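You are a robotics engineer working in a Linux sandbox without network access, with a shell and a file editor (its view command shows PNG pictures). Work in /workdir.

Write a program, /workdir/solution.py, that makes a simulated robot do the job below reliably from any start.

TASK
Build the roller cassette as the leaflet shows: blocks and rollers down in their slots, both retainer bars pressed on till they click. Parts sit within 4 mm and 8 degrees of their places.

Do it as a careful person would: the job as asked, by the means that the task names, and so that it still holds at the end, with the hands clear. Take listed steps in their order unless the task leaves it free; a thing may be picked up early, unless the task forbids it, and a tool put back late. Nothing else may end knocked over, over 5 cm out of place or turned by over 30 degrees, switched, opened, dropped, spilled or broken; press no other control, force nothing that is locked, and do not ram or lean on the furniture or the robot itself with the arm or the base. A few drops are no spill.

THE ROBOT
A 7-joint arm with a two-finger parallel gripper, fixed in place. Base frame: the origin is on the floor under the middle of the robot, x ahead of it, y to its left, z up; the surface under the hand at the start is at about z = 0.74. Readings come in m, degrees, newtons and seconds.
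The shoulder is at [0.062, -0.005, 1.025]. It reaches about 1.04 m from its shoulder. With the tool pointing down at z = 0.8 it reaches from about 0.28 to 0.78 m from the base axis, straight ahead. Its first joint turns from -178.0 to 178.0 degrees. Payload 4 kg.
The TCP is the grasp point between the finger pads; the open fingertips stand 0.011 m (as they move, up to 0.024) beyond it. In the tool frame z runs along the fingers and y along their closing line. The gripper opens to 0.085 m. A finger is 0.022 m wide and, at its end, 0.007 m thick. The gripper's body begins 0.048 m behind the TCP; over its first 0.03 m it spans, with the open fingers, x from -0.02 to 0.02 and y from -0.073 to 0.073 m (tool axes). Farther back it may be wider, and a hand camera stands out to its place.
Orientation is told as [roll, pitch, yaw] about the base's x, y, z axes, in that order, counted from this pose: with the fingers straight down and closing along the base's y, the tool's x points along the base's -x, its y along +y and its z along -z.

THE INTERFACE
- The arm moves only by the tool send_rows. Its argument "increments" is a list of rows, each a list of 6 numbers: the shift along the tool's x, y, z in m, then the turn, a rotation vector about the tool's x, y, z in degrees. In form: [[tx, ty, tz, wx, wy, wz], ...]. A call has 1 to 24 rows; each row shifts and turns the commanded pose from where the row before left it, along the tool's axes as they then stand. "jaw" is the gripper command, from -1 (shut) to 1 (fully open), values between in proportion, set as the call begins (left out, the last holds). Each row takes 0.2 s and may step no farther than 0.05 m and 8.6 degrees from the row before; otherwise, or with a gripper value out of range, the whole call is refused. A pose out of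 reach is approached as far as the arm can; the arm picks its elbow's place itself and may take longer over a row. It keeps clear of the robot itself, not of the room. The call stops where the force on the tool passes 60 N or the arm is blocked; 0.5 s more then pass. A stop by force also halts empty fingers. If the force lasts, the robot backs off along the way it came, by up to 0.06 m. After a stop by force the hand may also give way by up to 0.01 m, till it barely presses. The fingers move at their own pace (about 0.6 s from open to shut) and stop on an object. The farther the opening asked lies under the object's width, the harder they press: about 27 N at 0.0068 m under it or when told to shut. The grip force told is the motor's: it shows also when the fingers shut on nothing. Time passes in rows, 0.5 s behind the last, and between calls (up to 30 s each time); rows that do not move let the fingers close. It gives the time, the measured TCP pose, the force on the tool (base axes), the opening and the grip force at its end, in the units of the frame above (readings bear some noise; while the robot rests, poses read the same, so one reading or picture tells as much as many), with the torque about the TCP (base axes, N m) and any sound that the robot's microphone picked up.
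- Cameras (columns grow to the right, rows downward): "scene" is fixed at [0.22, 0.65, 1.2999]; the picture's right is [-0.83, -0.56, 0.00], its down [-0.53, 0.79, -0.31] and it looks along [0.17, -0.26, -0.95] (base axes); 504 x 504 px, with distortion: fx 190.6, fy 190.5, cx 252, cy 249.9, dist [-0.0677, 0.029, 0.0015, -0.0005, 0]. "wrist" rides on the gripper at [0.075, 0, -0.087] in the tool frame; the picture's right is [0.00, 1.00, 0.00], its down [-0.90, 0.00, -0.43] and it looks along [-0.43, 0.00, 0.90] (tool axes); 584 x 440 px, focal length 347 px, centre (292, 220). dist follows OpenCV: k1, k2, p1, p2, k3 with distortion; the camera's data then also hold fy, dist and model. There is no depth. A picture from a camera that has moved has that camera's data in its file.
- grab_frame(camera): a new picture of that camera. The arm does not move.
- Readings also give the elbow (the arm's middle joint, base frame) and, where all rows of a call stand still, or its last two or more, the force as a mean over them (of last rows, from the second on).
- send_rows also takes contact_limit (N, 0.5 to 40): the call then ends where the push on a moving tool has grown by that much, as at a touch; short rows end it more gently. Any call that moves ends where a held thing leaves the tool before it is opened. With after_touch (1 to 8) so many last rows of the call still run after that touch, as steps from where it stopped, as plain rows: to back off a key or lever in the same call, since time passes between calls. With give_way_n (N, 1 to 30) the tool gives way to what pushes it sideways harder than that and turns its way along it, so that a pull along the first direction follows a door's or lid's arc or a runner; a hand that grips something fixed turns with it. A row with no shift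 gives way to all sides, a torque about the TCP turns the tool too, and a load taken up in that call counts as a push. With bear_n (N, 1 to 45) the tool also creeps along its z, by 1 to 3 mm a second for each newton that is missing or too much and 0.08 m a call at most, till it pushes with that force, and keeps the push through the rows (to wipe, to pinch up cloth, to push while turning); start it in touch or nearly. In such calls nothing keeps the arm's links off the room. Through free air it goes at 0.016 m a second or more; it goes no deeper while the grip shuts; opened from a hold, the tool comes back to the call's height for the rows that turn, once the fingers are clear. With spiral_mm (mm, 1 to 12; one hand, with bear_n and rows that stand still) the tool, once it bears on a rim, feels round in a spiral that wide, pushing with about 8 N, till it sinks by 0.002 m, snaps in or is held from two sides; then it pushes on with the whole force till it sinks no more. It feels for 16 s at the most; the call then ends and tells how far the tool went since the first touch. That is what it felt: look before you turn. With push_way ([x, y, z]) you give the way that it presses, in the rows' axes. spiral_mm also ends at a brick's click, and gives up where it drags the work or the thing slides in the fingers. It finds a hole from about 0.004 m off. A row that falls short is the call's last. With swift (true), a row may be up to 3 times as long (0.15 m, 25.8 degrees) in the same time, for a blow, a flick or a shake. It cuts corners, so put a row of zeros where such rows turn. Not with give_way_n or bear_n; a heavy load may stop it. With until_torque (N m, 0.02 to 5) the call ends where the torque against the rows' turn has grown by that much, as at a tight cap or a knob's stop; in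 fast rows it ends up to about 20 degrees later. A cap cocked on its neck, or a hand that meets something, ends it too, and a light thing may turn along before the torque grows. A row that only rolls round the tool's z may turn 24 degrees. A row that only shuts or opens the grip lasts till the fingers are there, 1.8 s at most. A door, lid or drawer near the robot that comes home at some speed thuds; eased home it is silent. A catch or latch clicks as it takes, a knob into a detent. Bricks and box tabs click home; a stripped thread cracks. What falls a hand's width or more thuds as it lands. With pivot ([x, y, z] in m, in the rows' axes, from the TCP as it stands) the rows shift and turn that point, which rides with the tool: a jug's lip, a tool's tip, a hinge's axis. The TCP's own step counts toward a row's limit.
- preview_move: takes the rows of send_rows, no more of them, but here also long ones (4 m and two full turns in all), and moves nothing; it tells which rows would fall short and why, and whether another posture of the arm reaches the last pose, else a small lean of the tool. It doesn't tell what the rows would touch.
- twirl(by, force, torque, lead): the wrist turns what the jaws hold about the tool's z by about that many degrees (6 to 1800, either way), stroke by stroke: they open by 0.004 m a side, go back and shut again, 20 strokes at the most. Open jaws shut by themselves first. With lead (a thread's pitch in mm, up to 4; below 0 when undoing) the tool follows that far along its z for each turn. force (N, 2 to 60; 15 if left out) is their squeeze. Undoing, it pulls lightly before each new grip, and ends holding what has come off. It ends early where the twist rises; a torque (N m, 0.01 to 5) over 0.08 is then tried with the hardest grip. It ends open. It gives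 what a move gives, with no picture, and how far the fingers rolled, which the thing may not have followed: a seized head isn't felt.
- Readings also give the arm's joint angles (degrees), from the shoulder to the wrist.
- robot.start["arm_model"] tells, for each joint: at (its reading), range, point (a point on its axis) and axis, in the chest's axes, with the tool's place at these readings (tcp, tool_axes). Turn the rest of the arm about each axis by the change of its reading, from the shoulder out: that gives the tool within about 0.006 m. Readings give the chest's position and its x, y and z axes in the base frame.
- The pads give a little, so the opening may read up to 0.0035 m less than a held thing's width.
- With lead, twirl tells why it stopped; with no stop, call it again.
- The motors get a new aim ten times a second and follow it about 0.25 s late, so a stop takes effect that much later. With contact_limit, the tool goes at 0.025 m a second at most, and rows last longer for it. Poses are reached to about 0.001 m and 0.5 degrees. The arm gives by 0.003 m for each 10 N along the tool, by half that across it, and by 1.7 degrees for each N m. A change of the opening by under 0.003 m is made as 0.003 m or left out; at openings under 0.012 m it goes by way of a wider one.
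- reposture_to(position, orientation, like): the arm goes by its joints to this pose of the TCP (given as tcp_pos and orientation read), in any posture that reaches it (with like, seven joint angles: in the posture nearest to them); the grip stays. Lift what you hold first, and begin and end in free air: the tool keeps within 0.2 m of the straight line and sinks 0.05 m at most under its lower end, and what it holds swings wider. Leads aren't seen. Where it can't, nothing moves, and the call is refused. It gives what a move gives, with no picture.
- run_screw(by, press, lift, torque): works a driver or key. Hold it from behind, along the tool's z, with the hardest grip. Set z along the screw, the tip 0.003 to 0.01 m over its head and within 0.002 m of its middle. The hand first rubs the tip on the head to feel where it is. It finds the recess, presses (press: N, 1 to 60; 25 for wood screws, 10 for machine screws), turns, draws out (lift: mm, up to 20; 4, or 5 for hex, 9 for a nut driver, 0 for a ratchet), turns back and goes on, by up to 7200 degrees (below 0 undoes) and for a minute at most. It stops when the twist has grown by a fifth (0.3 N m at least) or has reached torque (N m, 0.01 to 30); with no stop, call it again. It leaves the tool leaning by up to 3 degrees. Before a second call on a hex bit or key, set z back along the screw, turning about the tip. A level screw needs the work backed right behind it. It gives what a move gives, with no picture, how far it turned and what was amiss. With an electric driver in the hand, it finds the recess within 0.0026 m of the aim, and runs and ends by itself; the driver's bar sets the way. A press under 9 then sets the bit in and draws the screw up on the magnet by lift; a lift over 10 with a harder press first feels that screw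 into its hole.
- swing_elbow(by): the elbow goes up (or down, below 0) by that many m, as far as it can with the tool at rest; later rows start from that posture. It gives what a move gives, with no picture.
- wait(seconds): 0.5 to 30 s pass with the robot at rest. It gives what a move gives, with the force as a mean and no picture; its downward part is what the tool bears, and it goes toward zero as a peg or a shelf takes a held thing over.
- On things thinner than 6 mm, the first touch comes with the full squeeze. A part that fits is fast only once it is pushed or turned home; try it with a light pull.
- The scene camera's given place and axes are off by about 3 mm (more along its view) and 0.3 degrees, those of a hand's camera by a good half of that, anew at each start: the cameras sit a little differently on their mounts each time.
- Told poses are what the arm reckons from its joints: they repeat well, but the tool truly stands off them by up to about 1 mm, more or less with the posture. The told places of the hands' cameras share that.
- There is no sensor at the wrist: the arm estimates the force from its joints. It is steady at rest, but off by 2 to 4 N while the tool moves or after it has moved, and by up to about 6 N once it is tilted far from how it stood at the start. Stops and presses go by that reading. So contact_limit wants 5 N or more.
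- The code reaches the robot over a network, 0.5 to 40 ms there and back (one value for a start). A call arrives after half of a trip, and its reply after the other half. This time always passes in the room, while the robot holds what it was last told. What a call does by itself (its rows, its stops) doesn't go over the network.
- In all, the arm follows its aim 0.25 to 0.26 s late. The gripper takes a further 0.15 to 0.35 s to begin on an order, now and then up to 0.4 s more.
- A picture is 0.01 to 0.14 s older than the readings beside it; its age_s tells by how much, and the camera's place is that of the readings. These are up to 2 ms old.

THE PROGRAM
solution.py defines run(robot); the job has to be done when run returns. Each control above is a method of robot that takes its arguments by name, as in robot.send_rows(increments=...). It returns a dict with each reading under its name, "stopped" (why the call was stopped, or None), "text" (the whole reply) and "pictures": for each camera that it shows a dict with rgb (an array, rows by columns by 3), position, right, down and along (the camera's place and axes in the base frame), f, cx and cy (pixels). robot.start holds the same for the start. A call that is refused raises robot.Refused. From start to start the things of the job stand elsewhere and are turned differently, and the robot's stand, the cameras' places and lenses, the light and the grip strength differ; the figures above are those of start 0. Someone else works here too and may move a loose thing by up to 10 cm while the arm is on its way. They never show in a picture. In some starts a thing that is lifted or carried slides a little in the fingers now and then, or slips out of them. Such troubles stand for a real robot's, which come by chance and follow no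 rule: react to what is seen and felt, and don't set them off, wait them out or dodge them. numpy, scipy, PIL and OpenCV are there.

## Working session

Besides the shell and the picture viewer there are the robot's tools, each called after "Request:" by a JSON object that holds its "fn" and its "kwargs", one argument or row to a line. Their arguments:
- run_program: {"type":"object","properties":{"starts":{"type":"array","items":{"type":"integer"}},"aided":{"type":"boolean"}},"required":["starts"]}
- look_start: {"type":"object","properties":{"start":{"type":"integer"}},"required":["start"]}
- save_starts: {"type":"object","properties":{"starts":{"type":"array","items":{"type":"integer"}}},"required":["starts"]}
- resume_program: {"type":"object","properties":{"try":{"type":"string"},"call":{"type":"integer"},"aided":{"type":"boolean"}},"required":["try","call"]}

Start 0 reads:
time_s: 0.0
tcp_pos: [0.3832, 0.2544, 1.0874]
orientation: [0.0, 0.0, 0.0]
contact_force: [0.0, 0.0, 0.0]
torque: [0.0, 0.0, 0.0]
finger_gap: 0.0853
grip_force: 0.0
joint angles: [24.5, 14.7, -18.0, 82.6, 4.5, 83.4, 137.5]
elbow: [0.1569, 0.0381, 1.432]
chest position: [0.0, 0.0, 1.0249]
chest axes: [[1.0, 0.0, 0.0], [0.0, 1.0, 0.0], [0.0, 0.0, 1.0]]
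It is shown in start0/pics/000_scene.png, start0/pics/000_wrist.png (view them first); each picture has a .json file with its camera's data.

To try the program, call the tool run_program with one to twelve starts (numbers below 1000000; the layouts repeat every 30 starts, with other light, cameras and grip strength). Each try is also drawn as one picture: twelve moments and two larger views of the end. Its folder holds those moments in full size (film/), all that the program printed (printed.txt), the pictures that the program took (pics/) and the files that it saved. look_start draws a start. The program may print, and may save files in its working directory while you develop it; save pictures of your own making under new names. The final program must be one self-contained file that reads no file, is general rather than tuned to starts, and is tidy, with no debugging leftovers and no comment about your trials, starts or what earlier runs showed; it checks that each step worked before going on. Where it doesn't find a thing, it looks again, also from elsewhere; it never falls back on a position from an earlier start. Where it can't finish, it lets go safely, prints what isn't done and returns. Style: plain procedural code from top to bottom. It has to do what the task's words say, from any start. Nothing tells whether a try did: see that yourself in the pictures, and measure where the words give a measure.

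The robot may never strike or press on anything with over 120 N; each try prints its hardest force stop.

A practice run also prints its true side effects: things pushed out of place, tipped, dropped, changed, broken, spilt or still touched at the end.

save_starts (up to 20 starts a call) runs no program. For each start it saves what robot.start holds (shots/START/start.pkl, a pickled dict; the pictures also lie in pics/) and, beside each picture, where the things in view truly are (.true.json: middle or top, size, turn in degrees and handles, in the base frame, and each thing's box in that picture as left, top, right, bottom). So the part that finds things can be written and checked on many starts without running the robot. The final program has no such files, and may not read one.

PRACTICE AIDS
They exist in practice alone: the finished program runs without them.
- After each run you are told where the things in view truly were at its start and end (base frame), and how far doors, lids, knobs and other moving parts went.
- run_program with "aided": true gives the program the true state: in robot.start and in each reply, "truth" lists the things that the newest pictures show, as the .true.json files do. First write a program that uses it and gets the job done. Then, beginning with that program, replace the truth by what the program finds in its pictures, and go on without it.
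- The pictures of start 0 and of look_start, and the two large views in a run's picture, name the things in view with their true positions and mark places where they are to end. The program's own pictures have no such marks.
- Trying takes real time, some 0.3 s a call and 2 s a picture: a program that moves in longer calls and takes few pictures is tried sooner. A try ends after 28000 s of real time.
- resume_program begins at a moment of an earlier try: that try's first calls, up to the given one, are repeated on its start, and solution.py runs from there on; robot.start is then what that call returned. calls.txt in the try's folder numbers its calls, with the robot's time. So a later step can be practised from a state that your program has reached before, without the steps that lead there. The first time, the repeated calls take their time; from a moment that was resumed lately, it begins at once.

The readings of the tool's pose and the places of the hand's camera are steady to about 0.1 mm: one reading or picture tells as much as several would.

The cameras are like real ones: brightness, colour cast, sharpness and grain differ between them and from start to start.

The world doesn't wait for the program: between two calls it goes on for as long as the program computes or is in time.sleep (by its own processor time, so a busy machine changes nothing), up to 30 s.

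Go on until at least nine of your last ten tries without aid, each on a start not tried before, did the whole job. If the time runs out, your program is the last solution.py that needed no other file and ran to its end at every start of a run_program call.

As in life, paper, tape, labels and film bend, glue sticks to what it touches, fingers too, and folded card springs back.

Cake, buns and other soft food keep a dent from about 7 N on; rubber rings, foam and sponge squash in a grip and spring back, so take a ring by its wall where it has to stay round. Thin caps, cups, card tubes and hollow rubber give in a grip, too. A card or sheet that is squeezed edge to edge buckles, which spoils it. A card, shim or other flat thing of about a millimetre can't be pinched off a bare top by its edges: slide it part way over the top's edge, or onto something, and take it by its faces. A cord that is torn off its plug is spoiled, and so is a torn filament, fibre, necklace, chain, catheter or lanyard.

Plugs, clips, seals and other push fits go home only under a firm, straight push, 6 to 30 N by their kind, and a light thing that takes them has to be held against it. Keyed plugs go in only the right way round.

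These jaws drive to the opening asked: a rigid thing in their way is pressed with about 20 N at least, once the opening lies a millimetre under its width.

```bash
cd /workdir; ls -laR . | head -50; cat start0/pics/*.json
```

```text
.:
total 16
drwxr-xr-x  4 agent agent 4096 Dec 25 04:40 .
drwxr-xr-x 22 root  root  4096 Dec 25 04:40 ..
drwxr-xr-x  2 agent agent 4096 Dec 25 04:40 pics
drwxr-xr-x  3 agent agent 4096 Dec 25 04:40 start0

./pics:
total 8
drwxr-xr-x 2 agent agent 4096 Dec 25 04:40 .
drwxr-xr-x 4 agent agent 4096 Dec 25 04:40 ..

./start0:
total 12
drwxr-xr-x 3 agent agent 4096 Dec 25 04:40 .
drwxr-xr-x 4 agent agent 4096 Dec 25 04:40 ..
drwxr-xr-x 2 agent agent 4096 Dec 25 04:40 pics

./start0/pics:
total 716
drwxr-xr-x 2 agent agent   4096 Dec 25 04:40 .
drwxr-xr-x 3 agent agent   4096 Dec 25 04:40 ..
-rw-r--r-- 1 agent agent    271 Jan  1  1970 000_scene.json
-rw-r--r-- 1 agent agent 322169 Jan  1  1970 000_scene.png
-rw-r--r-- 1 agent agent    193 Jan  1  1970 000_wrist.json
-rw-r--r-- 1 agent agent 392413 Jan  1  1970 000_wrist.png
{"position": [0.22, 0.65, 1.2999], "right": [-0.8312, -0.556, 0.0], "down": [-0.5277, 0.789, -0.3146], "along": [0.1749, -0.2615, -0.9492], "f": 190.6, "cx": 252.0, "cy": 249.9, "fy": 190.5, "dist": [-0.0677, 0.029, 0.0015, -0.0005, 0], "model": "radial", "age_s": 0.014}{"position": [0.3081, 0.2543, 1.1737], "right": [0.0007, 1.0, 0.0], "down": [0.9027, -0.0006, 0.4305], "along": [0.4305, -0.0003, -0.9027], "f": 346.9, "cx": 292.0, "cy": 220.0, "age_s": 0.016}
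```

View /workdir/start0/pics/000_scene.png

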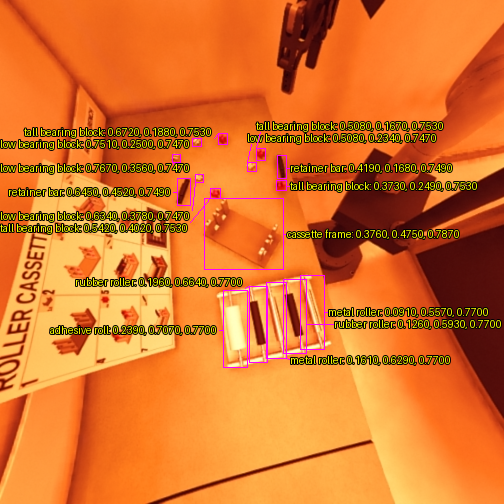

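View /workdir/start0/pics/000_wrist.png

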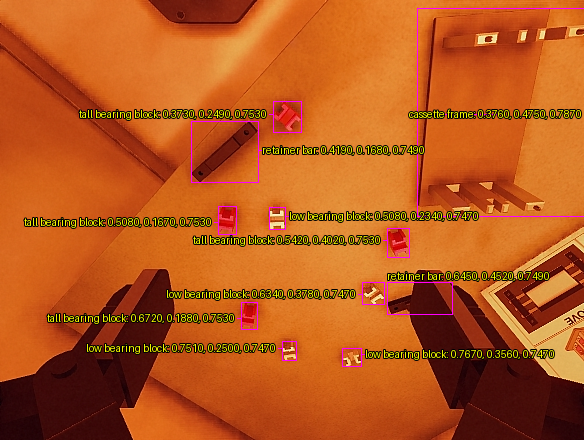

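Request:
{"fn": "save_starts", "kwargs": {
  "starts": [0,1,2,3,4,5,6,7,8,9,10,11,12,13,14,15,16,17,18,19]
}}

```text
shots/0: start.pkl, pics/000_scene.true.json, pics/000_wrist.true.json
shots/1: start.pkl, pics/000_scene.true.json, pics/000_wrist.true.json
shots/2: start.pkl, pics/000_scene.true.json, pics/000_wrist.true.json
shots/3: start.pkl, pics/000_scene.true.json, pics/000_wrist.true.json
shots/4: start.pkl, pics/000_scene.true.json, pics/000_wrist.true.json
shots/5: start.pkl, pics/000_scene.true.json, pics/000_wrist.true.json
shots/6: start.pkl, pics/000_scene.true.json, pics/000_wrist.true.json
shots/7: start.pkl, pics/000_scene.true.json, pics/000_wrist.true.json
shots/8: start.pkl, pics/000_scene.true.json, pics/000_wrist.true.json
shots/9: start.pkl, pics/000_scene.true.json, pics/000_wrist.true.json
shots/10: start.pkl, pics/000_scene.true.json, pics/000_wrist.true.json
shots/11: start.pkl, pics/000_scene.true.json, pics/000_wrist.true.json
shots/12: start.pkl, pics/000_scene.true.json, pics/000_wrist.true.json
shots/13: start.pkl, pics/000_scene.true.json, pics/000_wrist.true.json
shots/14: start.pkl, pics/000_scene.true.json, pics/000_wrist.true.json
shots/15: start.pkl, pics/000_scene.true.json, pics/000_wrist.true.json
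shots/16: start.pkl, pics/000_scene.true.json, pics/000_wrist.true.json
shots/17: start.pkl, pics/000_scene.true.json, pics/000_wrist.true.json
shots/18: start.pkl, pics/000_scene.true.json, pics/000_wrist.true.json
shots/19: start.pkl, pics/000_scene.true.json, pics/000_wrist.true.json
```

Request:
{"fn": "look_start", "kwargs": {
  "start": 1
}}

```text
time_s: 0.0
tcp_pos: [0.5377, 0.0738, 1.0053]
orientation: [0.0, 0.1, 0.0]
contact_force: [0.0, 0.0, 0.0]
torque: [0.0, 0.0, 0.0]
finger_gap: 0.0853
grip_force: 0.1
joint angles: [-22.1, 35.8, -54.8, 79.4, 29.0, 79.6, 147.4]
elbow: [0.281, -0.0979, 1.3692]
chest position: [0.0001, -0.0001, 1.0249]
chest axes: [[1.0, 0.0004, 0.0], [-0.0004, 1.0, 0.0], [0.0, 0.0, 1.0]]
pictures: runs/002_start1/pics/000_scene.png, runs/002_start1/pics/000_wrist.png
```

```bash
cd /workdir; cat shots/0/pics/000_scene.true.json; echo; ls shots/0/pics; python3 -c "
import pickle
d=pickle.load(open('shots/0/start.pkl','rb'))
for k,v in d.items():
    if k!='pictures': print(k,v)
for k,v in d['pictures'].items(): print(k,{a:(b if a!='rgb' else b.shape) for a,b in v.items()})
"; nproc; free -g; python3 -V; pip list 2>/dev/null
```

```text
{"time_s": 0.0, "things": [{"name": "cassette frame", "centre": [0.376, 0.475, 0.787], "size": [0.22, 0.12, 0.095], "yaw": -176.0, "tilt": 0, "foot_top_z": [0.74, 0.835], "box": [204, 198, 283, 269]}, {"name": "low bearing block", "centre": [0.767, 0.356, 0.747], "size": [0.019, 0.026, 0.015], "yaw": -160.0, "tilt": 0, "foot_top_z": [0.74, 0.755], "box": [172, 154, 180, 162]}, {"name": "low bearing block", "centre": [0.751, 0.25, 0.747], "size": [0.019, 0.026, 0.015], "yaw": -79.0, "tilt": 0, "foot_top_z": [0.74, 0.755], "box": [192, 138, 201, 146]}, {"name": "low bearing block", "centre": [0.634, 0.378, 0.747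], "size": [0.019, 0.026, 0.015], "yaw": -48.0, "tilt": 0, "foot_top_z": [0.74, 0.755], "box": [195, 174, 203, 182]}, {"name": "low bearing block", "centre": [0.508, 0.234, 0.747], "size": [0.019, 0.026, 0.015], "yaw": 93.0, "tilt": 0, "foot_top_z": [0.74, 0.755], "box": [247, 162, 256, 171]}, {"name": "tall bearing block", "centre": [0.508, 0.167, 0.753], "size": [0.019, 0.026, 0.027], "yaw": 82.0, "tilt": 0, "foot_top_z": [0.74, 0.767], "box": [256, 148, 265, 160]}, {"name": "tall bearing block", "centre": [0.373, 0.249, 0.753], "size": [0.019, 0.026, 0.027], "yaw": 139.0, "tilt": 0, "foot_top_z": [0.74, 0.767], "box": [276, 180, 286, 190]}, {"name": "tall bearing block", "centre": [0.672, 0.188, 0.753], "size": [0.019, 0.026, 0.027], "yaw": -101.0, "tilt": 0, "foot_top_z": [0.74, 0.767], "box": [218, 133, 227, 144]}, {"name": "tall bearing block", "centre": [0.542, 0.402, 0.753], "size": [0.019, 0.026, 0.027], "yaw": 107.0, "tilt": 0, "foot_top_z": [0.74, 0.767], "box": [210, 188, 220, 198]}, {"name": "metal roller", "centre": [0.091, 0.557, 0.77], "size": [0.194, 0.024, 0.024], "yaw": -45.0, "tilt": 11, "foot_top_z": [0.756, 0.784], "box": [300, 275, 324, 349]}, {"name": "rubber roller", "centre": [0.126, 0.593, 0.77], "size": [0.194, 0.024, 0.024], "yaw": -45.0, "tilt": 11, "foot_top_z": [0.756, 0.784], "box": [283, 279, 306, 353]}, {"name": "metal roller", "centre": [0.161, 0.629, 0.77], "size": [0.194, 0.024, 0.024], "yaw": -45.0, "tilt": 11, "foot_top_z": [0.756, 0.784], "box": [266, 282, 286, 358]}, {"name": "rubber roller", "centre": [0.196, 0.664, 0.77], "size": [0.194, 0.024, 0.024], "yaw": -45.0, "tilt": 11, "foot_top_z": [0.756, 0.784], "box": [249, 286, 267, 362]}, {"name": "adhesive roll", "centre": [0.239, 0.707, 0.77], "size": [0.194, 0.044, 0.044], "yaw":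 -45.0, "tilt": 11, "foot_top_z": [0.744, 0.796], "box": [223, 290, 247, 367]}, {"name": "retainer bar", "centre": [0.645, 0.452, 0.749], "size": [0.016, 0.1, 0.018], "yaw": 23.0, "tilt": 0, "foot_top_z": [0.74, 0.758], "box": [177, 178, 190, 205]}, {"name": "retainer bar", "centre": [0.419, 0.168, 0.749], "size": [0.016, 0.1, 0.018], "yaw": 40.0, "tilt": 0, "foot_top_z": [0.74, 0.758], "box": [277, 155, 286, 178]}]}
000_scene.json
000_scene.png
000_scene.true.json
000_wrist.json
000_wrist.png
000_wrist.true.json
stopped None
text time_s: 0.0
tcp_pos: [0.3832, 0.2544, 1.0874]
orientation: [0.0, 0.0, 0.0]
contact_force: [0.0, 0.0, 0.0]
torque: [0.0, 0.0, 0.0]
finger_gap: 0.0853
grip_force: 0.0
joint angles: [24.5, 14.7, -18.0, 82.6, 4.5, 83.4, 137.5]
elbow: [0.1569, 0.0381, 1.432]
chest position: [0.0, 0.0, 1.0249]
chest axes: [[1.0, 0.0, 0.0], [0.0, 1.0, 0.0], [0.0, 0.0, 1.0]]
time_s 0.0
tcp_pos [0.3832, 0.2544, 1.0874]
orientation [0.0, 0.0, 0.0]
contact_force [0.0, 0.0, 0.0]
torque [0.0, 0.0, 0.0]
finger_gap 0.0853
grip_force 0.0
joint angles [24.5, 14.7, -18.0, 82.6, 4.5, 83.4, 137.5]
elbow [0.1569, 0.0381, 1.432]
chest position [0.0, 0.0, 1.0249]
chest axes [[1.0, 0.0, 0.0], [0.0, 1.0, 0.0], [0.0, 0.0, 1.0]]
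arm_model {'at': [24.55, 14.66, -18.04, 82.63, 4.54, 83.41, 137.46], 'range': [[-175.0, 175.0], [-126.0, 126.0], [-175.0, 175.0], [2.0, 145.0], [-175.0, 175.0], [-117.0, 117.0], [-175.0, 175.0]], 'point': [[0.06, 0.0, -0.1284], [0.0622, -0.0049, 0.0], [0.1133, 0.0114, 0.2035], [0.1575, 0.0383, 0.4076], [0.3057, 0.183, 0.3842], [0.3831, 0.2543, 0.3721], [0.3831, 0.2544, 0.2046]], 'axis': [[0.0, 0.0, 1.0], [-0.4154, 0.9096, 0.0], [-0.2301, -0.1051, -0.9675], [-0.6675, 0.7405, 0.0783], [-0.7318, -0.6718, 0.1144], [-0.6763, 0.7366, -0.0003], [-0.0005, 0.0, 1.0]], 'slides': [False, False, False, False, False, False, False], 'tcp': [0.3832, 0.2544, 0.0626], 'tool_axes': [[-1.0, -0.0003, -0.0005], [-0.0003, 1.0, 0.0], [0.0005, 0.0, -1.0]]}
scene {'position': array([0.22  , 0.65  , 1.2999]), 'right': array([-0.8312, -0.556 ,  0.    ]), 'down': array([-0.5277,  0.789 , -0.3146]), 'along': array([ 0.1749, -0.2615, -0.9492]), 'f': 190.6, 'cx': 252.0, 'cy': 249.9, 'fy': 190.5, 'dist': array([-0.0677,  0.029 ,  0.0015, -0.0005,  0.    ]), 'model': 'radial', 'age_s': 0.014, 'rgb': (504, 504, 3)}
wrist {'position': array([0.3081, 0.2543, 1.1737]), 'right': array([7.e-04, 1.e+00, 0.e+00]), 'down': array([ 9.027e-01, -6.000e-04,  4.305e-01]), 'along': array([ 4.305e-01, -3.000e-04, -9.027e-01]), 'f': 346.9, 'cx': 292.0, 'cy': 220.0, 'age_s': 0.016, 'rgb': (440, 584, 3)}
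2
               total        used        free      shared  buff/cache   available
Mem:               3           0           3           0           0           3
Swap:              0           0           0
Python 3.13.15
```

View /workdir/runs/002_start1/pics/000_scene.png

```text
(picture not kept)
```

View /workdir/runs/002_start1/pics/000_wrist.png

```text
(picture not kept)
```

Request:
{"fn": "save_starts", "kwargs": {
  "starts": [20,21,22,23,24,25,26,27,28,29]
}}

```text
shots/20: start.pkl, pics/000_scene.true.json, pics/000_wrist.true.json
shots/21: start.pkl, pics/000_scene.true.json, pics/000_wrist.true.json
shots/22: start.pkl, pics/000_scene.true.json, pics/000_wrist.true.json
shots/23: start.pkl, pics/000_scene.true.json, pics/000_wrist.true.json
shots/24: start.pkl, pics/000_scene.true.json, pics/000_wrist.true.json
shots/25: start.pkl, pics/000_scene.true.json, pics/000_wrist.true.json
shots/26: start.pkl, pics/000_scene.true.json, pics/000_wrist.true.json
shots/27: start.pkl, pics/000_scene.true.json, pics/000_wrist.true.json
shots/28: start.pkl, pics/000_scene.true.json, pics/000_wrist.true.json
shots/29: start.pkl, pics/000_scene.true.json, pics/000_wrist.true.json
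```

```bash
cd /workdir; mkdir -p tmp; cat > tools_m.py <<'E'
import pickle, numpy as np, cv2, json
from PIL import Image
for cam in ['scene','wrist']:
  for g in range(0,30,12):
    ims=[]
    for s in range(g,min(g+12,30)):
        d=pickle.load(open(f'shots/{s}/start.pkl','rb'))
        im=d['pictures'][cam]['rgb'].copy()
        cv2.putText(im,str(s),(10,30),0,1,(0,255,0),2)
        ims.append(im)
    while len(ims)<12: ims.append(ims[0]*0)
    Image.fromarray(np.vstack([np.hstack(ims[i:i+4]) for i in (0,4,8)])).save(f'tmp/m_{cam}_{g}.png')
for s in range(30):
    d=pickle.load(open(f'shots/{s}/start.pkl','rb'))
    t=json.load(open(f'shots/{s}/pics/000_scene.true.json'))['things']
    f=[x for x in t if x['name']=='cassette frame']
    a=[x for x in t if x['name']=='adhesive roll']
    print(s,d['tcp_pos'],d['pictures']['scene']['position'],d['pictures']['scene']['f'],d['pictures']['wrist']['f'],len(t),[(x['centre'],x['yaw']) for x in f+a])
E
python3 tools_m.py
```

```text
0 [0.3832, 0.2544, 1.0874] [0.22   0.65   1.2999] 190.6 346.9 16 [([0.376, 0.475, 0.787], -176.0), ([0.239, 0.707, 0.77], -45.0)]
1 [0.5377, 0.0738, 1.0053] [0.4    0.65   1.2999] 233.4 346.9 16 [([0.559, 0.057, 0.787], -168.0), ([0.665, 0.393, 0.77], -75.0)]
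2 [0.4587, 0.0343, 1.0324] [0.05   0.65   1.4599] 206.0 346.9 16 [([0.333, 0.388, 0.787], 44.0), ([0.24, 0.651, 0.77], -51.0)]
3 [0.4473, 0.1063, 1.0995] [0.4    0.65   1.4599] 211.1 346.9 16 [([0.456, 0.406, 0.787], -86.0), ([0.194, 0.659, 0.77], -49.0)]
4 [0.1959, 0.4165, 1.0705] [0.4    0.5    1.4599] 225.6 346.9 16 [([0.335, 0.455, 0.787], 101.0), ([0.21, 0.766, 0.77], -38.0)]
5 [-0.0634, 0.4405, 1.0122] [0.4    0.5    1.4599] 201.5 346.9 16 [([0.376, 0.543, 0.787], 44.0), ([0.258, 0.767, 0.77], -66.0)]
6 [0.2858, 0.3508, 1.0755] [0.05   0.5    1.2999] 190.6 346.9 16 [([0.357, 0.561, 0.787], -134.0), ([0.246, 0.742, 0.77], -76.0)]
7 [0.4843, 0.2478, 1.0075] [0.22   0.65   1.2999] 190.6 346.9 16 [([0.383, 0.399, 0.787], 148.0), ([0.209, 0.704, 0.77], -34.0)]
8 [0.0541, 0.4471, 1.0643] [0.22   0.65   1.4599] 203.4 346.9 16 [([0.37, 0.422, 0.787], -145.0), ([0.305, 0.664, 0.77], -73.0)]
9 [0.19, 0.4673, 1.0138] [0.4    0.65   1.4599] 275.8 346.9 16 [([0.405, 0.409, 0.787], 164.0), ([0.282, 0.714, 0.77], -48.0)]
10 [0.3538, 0.2326, 1.0728] [0.05   0.5    1.4599] 230.8 346.9 16 [([0.271, 0.432, 0.787], -59.0), ([0.171, 0.767, 0.77], -54.0)]
11 [0.4414, 0.128, 1.0652] [0.22   0.65   1.4599] 201.0 346.9 16 [([0.3, 0.29, 0.787], -77.0), ([0.228, 0.645, 0.77], -43.0)]
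12 [0.2246, 0.4013, 1.0182] [0.4    0.5    1.2999] 258.5 346.9 16 [([0.312, 0.511, 0.787], -43.0), ([0.139, 0.76, 0.77], -45.0)]
13 [0.0984, 0.363, 1.0796] [0.4    0.5    1.4599] 189.4 346.9 16 [([0.363, 0.341, 0.787], -125.0), ([0.281, 0.602, 0.77], -33.0)]
14 [0.4598, 0.003, 1.0955] [0.22   0.5    1.4599] 190.4 346.9 16 [([0.506, 0.293, 0.787], 131.0), ([0.295, 0.51, 0.77], -66.0)]
15 [0.4609, 0.1897, 1.0362] [0.22   0.65   1.2999] 190.6 346.9 16 [([0.473, 0.391, 0.787], 134.0), ([0.277, 0.674, 0.77], -31.0)]
16 [0.4178, 0.164, 1.0119] [0.4    0.5    1.2999] 190.6 346.9 16 [([0.312, 0.35, 0.787], -7.0), ([0.221, 0.696, 0.77], -37.0)]
17 [0.5043, 0.2012, 0.9999] [0.4  0.65 1.46] 232.2 346.9 16 [([0.33, 0.431, 0.787], -143.0), ([0.276, 0.693, 0.77], -40.0)]
18 [0.5354, -0.0887, 1.0012] [0.05   0.5    1.2999] 258.1 346.9 16 [([0.542, 0.107, 0.787], 48.0), ([0.6, 0.36, 0.77], -112.0)]
19 [0.3774, 0.2633, 1.0246] [0.4    0.65   1.4599] 207.0 346.9 16 [([0.495, 0.438, 0.787], 138.0), ([0.344, 0.652, 0.77], -50.0)]
20 [0.1712, 0.4273, 1.0212] [0.22   0.65   1.2999] 199.0 346.9 16 [([0.374, 0.37, 0.787], -40.0), ([0.259, 0.61, 0.77], -48.0)]
21 [0.1798, 0.4235, 1.0418] [0.4  0.65 1.46] 225.5 346.9 16 [([0.459, 0.378, 0.787], -58.0), ([0.312, 0.598, 0.77], -68.0)]
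22 [0.4602, 0.29, 0.9899] [ 0.22   -0.5     1.2999] 236.3 346.9 16 [([0.432, 0.382, 0.787], -45.0), ([0.251, 0.636, 0.77], -27.0)]
23 [0.1446, 0.4366, 1.0013] [0.22   0.65   1.4599] 260.1 346.9 16 [([0.41, 0.407, 0.787], 123.0), ([0.262, 0.617, 0.77], -49.0)]
24 [0.0963, 0.3636, 1.0838] [0.4    0.65   1.4599] 208.0 346.9 16 [([0.443, 0.349, 0.787], -39.0), ([0.348, 0.618, 0.77], -59.0)]
25 [0.4219, 0.1845, 1.0575] [0.22   0.65   1.2999] 190.6 346.9 16 [([0.45, 0.448, 0.787], 138.0), ([0.256, 0.721, 0.77], -34.0)]
26 [0.4574, 0.2056, 0.9946] [0.4    0.65   1.2999] 218.3 346.9 16 [([0.252, 0.423, 0.787], -15.0), ([0.144, 0.728, 0.77], -32.0)]
27 [0.3211, 0.329, 1.0983] [0.22   0.65   1.2999] 190.6 346.9 16 [([0.398, 0.301, 0.787], -110.0), ([0.265, 0.617, 0.77], -65.0)]
28 [0.0087, 0.4594, 1.0547] [0.4    0.65   1.2999] 190.6 346.9 16 [([0.401, 0.474, 0.787], -51.0), ([0.272, 0.696, 0.77], -48.0)]
29 [0.4469, 0.1635, 1.0472] [0.22   0.65   1.4599] 207.3 346.9 16 [([0.351, 0.339, 0.787], -141.0), ([0.311, 0.647, 0.77], -57.0)]
```

View /workdir/tmp/m_scene_0.png

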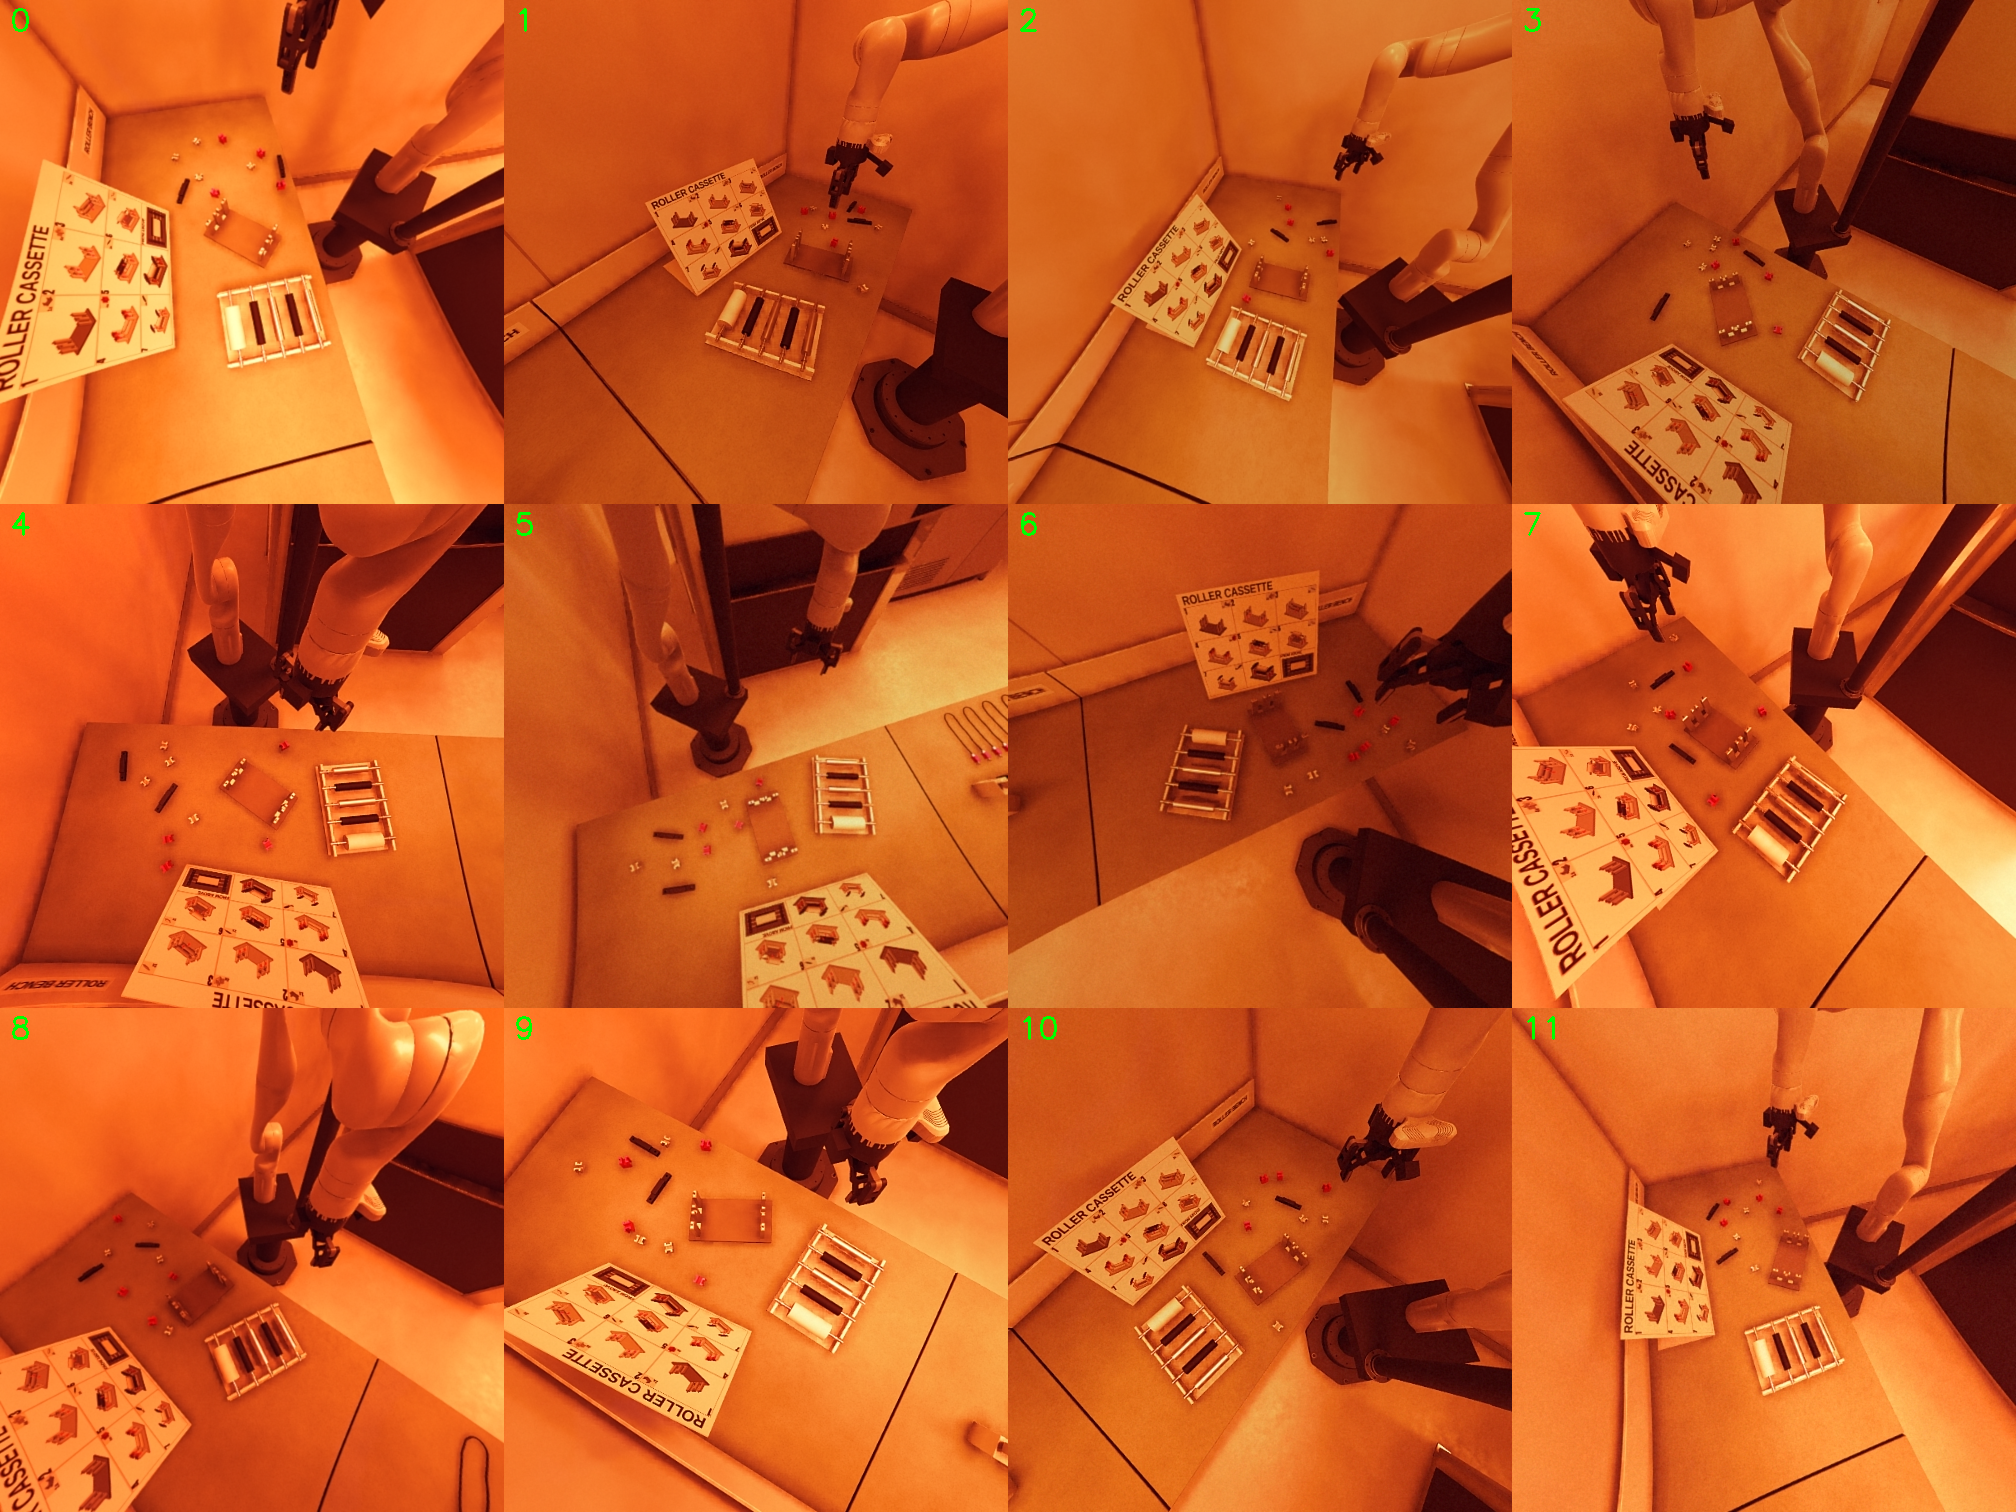

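View /workdir/tmp/m_wrist_0.png

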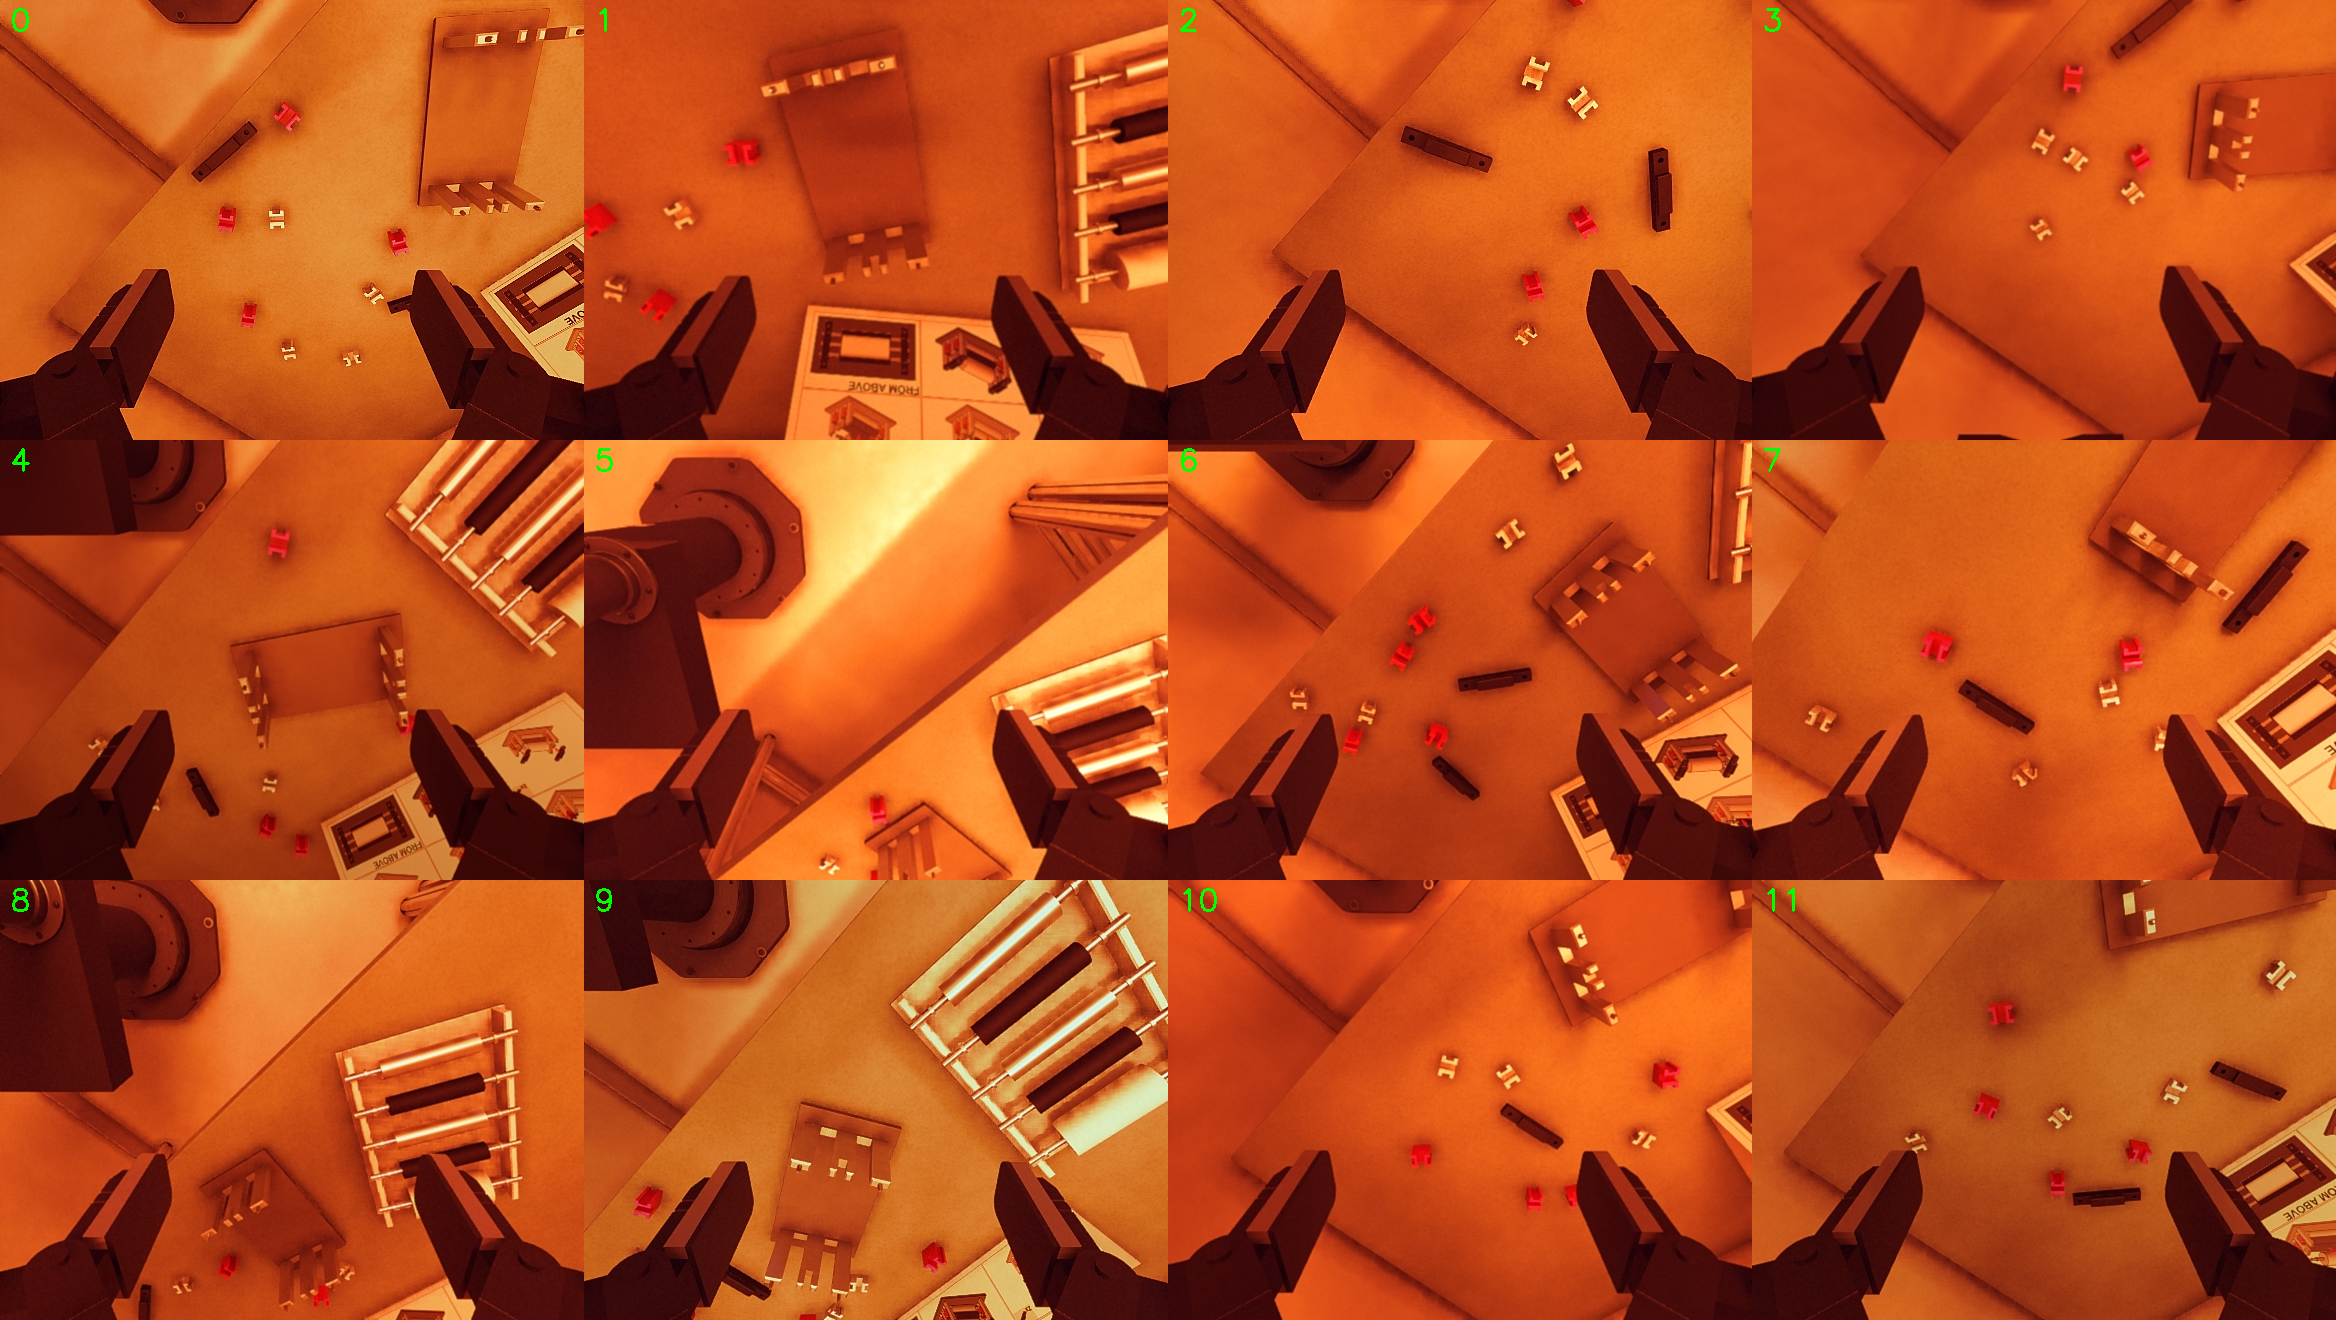

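```bash
cd /workdir; cat > dev.py <<'E'
import pickle, numpy as np, cv2, json, glob, os
from PIL import Image
def load(s): return pickle.load(open(f'/workdir/shots/{s}/start.pkl','rb'))
def truth(s): return json.load(open(f'/workdir/shots/{s}/pics/000_scene.true.json'))['things']
def loadpic(path):
    path=path.replace('.png','')
    d=json.load(open(path+'.json'))
    for k in ('position','right','down','along'): d[k]=np.array(d[k])
    d['rgb']=np.array(Image.open(path+'.png').convert('RGB'))
    return d
def KD(p):
    K=np.array([[p['f'],0,p['cx']],[0,p.get('fy',p['f']),p['cy']],[0,0,1.]])
    return K,np.array(p.get('dist',[0,0,0,0,0]),float)
def ray(p,uv):
    K,D=KD(p); n=cv2.undistortPoints(np.array(uv,float).reshape(-1,1,2),K,D).reshape(-1,2)
    return n[:,:1]*p['right']+n[:,1:]*p['down']+p['along']
def onz(p,uv,z):
    r=ray(p,uv); return p['position']+r*((z-p['position'][2])/r[:,2:])
def proj(p,P):
    K,D=KD(p); P=np.array(P,float).reshape(-1,3)-p['position']
    C=np.stack([P@p['right'],P@p['down'],P@p['along']],1)
    return cv2.projectPoints(C,np.zeros(3),np.zeros(3),K,D)[0].reshape(-1,2)
def save(name,im,s=1):
    im=np.clip(im,0,255).astype(np.uint8)
    if s!=1: im=cv2.resize(im,None,fx=s,fy=s,interpolation=cv2.INTER_CUBIC)
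    Image.fromarray(im).save('/workdir/tmp/'+name+'.png')
E
python3 -c "
from dev import *
p=load(0)['pictures']['scene']
print(onz(p,[[175,345],[168,208]],0.74))
p=load(6)['pictures']['scene']
print(onz(p,[[200,193],[310,177]],0.74))
save('a',p['rgb'][50:250,150:350]*1.6,5)
"
```

```text
[[0.34567005 0.8367831  0.74      ]
 [0.64361993 0.52942055 0.74      ]]
[[0.40658639 0.84546802 0.74      ]
 [0.63075854 0.48808543 0.74      ]]
```

View /workdir/tmp/a.png

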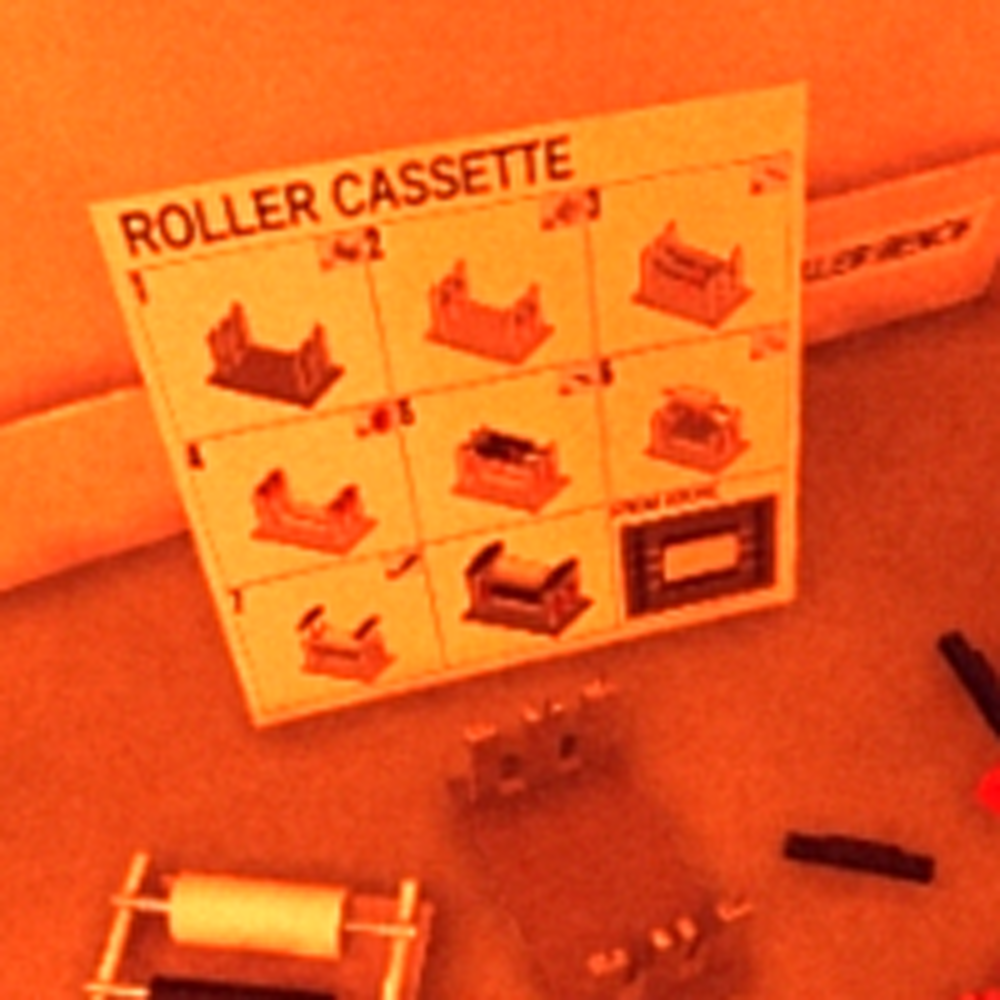

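```bash
cd /workdir; python3 -c "
from dev import *
from scipy.optimize import least_squares
for s,uv in [(1,[[192,295],[288,214],[248,158],[142,188]]),(6,[[201,195],[309,170],[311,66],[168,91]])]:
  p=load(s)['pictures']['scene']
  uv=np.array(uv,float)
  def corners(x):
    c=np.array([x[0],x[1],0.742]); u=np.array([np.cos(x[2]),np.sin(x[2]),0]); n=np.array([-u[1],u[0],0]); v=n*np.cos(x[3])+np.array([0,0,np.sin(x[3])])
    return np.array([c,c+u*x[4],c+u*x[4]+v*x[5],c+v*x[5]])
  b=onz(p,uv[:2],.742)
  r=least_squares(lambda x:(proj(p,corners(x))-uv).ravel(),[b[0,0],b[0,1],np.arctan2(*(b[1]-b[0])[1::-1]),1,.4,.35])
  print(r.x,r.cost,corners(r.x))
"
cat shots/1/pics/000_scene.true.json | python3 -c "
import json,sys
for t in json.load(sys.stdin)['things']: print(t['name'],t['centre'],t['yaw'],t['tilt'])"
```

```text
[ 0.80541552  0.37556609 -1.70062502  0.83664352  0.47997149  0.32125846] 116.61273963891554 [[ 0.80541552  0.37556609  0.742     ]
 [ 0.74327636 -0.100366    0.742     ]
 [ 0.95669482 -0.12823058  0.98050183]
 [ 1.01883398  0.34770151  0.98050183]]
[ 0.39790409  0.83508205 -0.89810549  1.03573948  0.4269052   0.30504565] 0.28769159109861536 [[0.39790409 0.83508205 0.742     ]
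 [0.66390568 0.50117906 0.742     ]
 [0.78556073 0.59809474 1.00441236]
 [0.51955914 0.93199773 1.00441236]]
cassette frame [0.559, 0.057, 0.787] -168.0 0
low bearing block [0.396, 0.098, 0.747] -36.0 0
low bearing block [0.435, -0.263, 0.747] 156.0 0
low bearing block [0.619, -0.138, 0.747] 115.0 0
low bearing block [0.719, -0.241, 0.747] -113.0 0
tall bearing block [0.74, -0.192, 0.753] 135.0 0
tall bearing block [0.532, -0.353, 0.753] 80.0 0
tall bearing block [0.549, -0.057, 0.753] 2.0 0
tall bearing block [0.624, -0.231, 0.753] 121.0 0
metal roller [0.463, 0.337, 0.77] -75.0 11
rubber roller [0.511, 0.35, 0.77] -75.0 11
metal roller [0.559, 0.364, 0.77] -75.0 11
rubber roller [0.607, 0.377, 0.77] -75.0 11
adhesive roll [0.665, 0.393, 0.77] -75.0 11
retainer bar [0.514, -0.266, 0.749] 112.0 0
retainer bar [0.58, -0.37, 0.749] -1.0 0
```

```bash
cd /workdir; cat > lib0.py <<'E'
import numpy as np
from scipy.spatial.transform import Rotation as Rot
R0=np.diag([-1.,1,-1])
class S: pass
def setup(robot):
    S.robot=robot; S.r=robot.start
def pose():
    return np.array(S.r['tcp_pos']), Rot.from_euler('xyz',S.r['orientation'],degrees=True).as_matrix()@R0
def ori(yaw,pitch=0,roll=0):
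    return Rot.from_euler('xyz',[roll,pitch,yaw],degrees=True).as_matrix()@R0
def rows_to(p0,Ra,p1,Rb,step=.04,ang=8):
    w=Rot.from_matrix(Ra.T@Rb).as_rotvec()
    n=int(max(1,np.ceil(np.linalg.norm(p1-p0)/step),np.ceil(np.degrees(np.linalg.norm(w))/ang)))
    rows=[];R=Ra
    for i in range(n):
        rows.append(list(R.T@((p1-p0)/n))+list(np.degrees(w)/n)); R=R@Rot.from_rotvec(w/n).as_matrix()
    return [[float(v) for v in r] for r in rows]
def move(p,R=None,step=.04,ang=8,**kw):
    p0,Ra=pose()
    rows=rows_to(p0,Ra,np.array(p,float),Ra if R is None else R,step,ang)
    for i in range(0,len(rows),24):
        S.r=S.robot.send_rows(increments=rows[i:i+24],**kw)
        if S.r['stopped']: print('stopped',S.r['stopped']); break
    return S.r
def cam_to(c,R,**kw):
    return move(np.array(c)-R@np.array([.075,0,-.087]),R,**kw)
def look_at(t,dist,yaw,pitch=0,up=0):
    R=ori(yaw,pitch)
    a=R@np.array([-np.sin(np.radians(25.5-up)),0,np.cos(np.radians(25.5-up))])
    return cam_to(np.array(t)-a*dist,R)
def snap():
    return S.robot.grab_frame(camera='wrist')
E
cat lib0.py > solution.py; cat >> solution.py <<'E'
def run(robot):
    setup(robot)
    c=np.array([0.39790409,0.83508205,0.742]); u=np.array([0.266,-0.3339,0]); v=np.array([0.12166,0.0969,0.2624])
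    yaw=38.5
    r=look_at(c+.5*u+.5*v,.33,yaw,-34.5,up=6); print(r['text']); print(r['pictures'].keys())
    r=snap(); print(r['text'], r.keys())
    for j in (.75,.45,.17):
        for i in (.17,.5,.83):
            r=look_at(c+i*u+j*v,.17,yaw,-34.5,up=12); print(r['tcp_pos'],r['orientation'],r['time_s'])
            snap()
E
```

```text
(no output)
```

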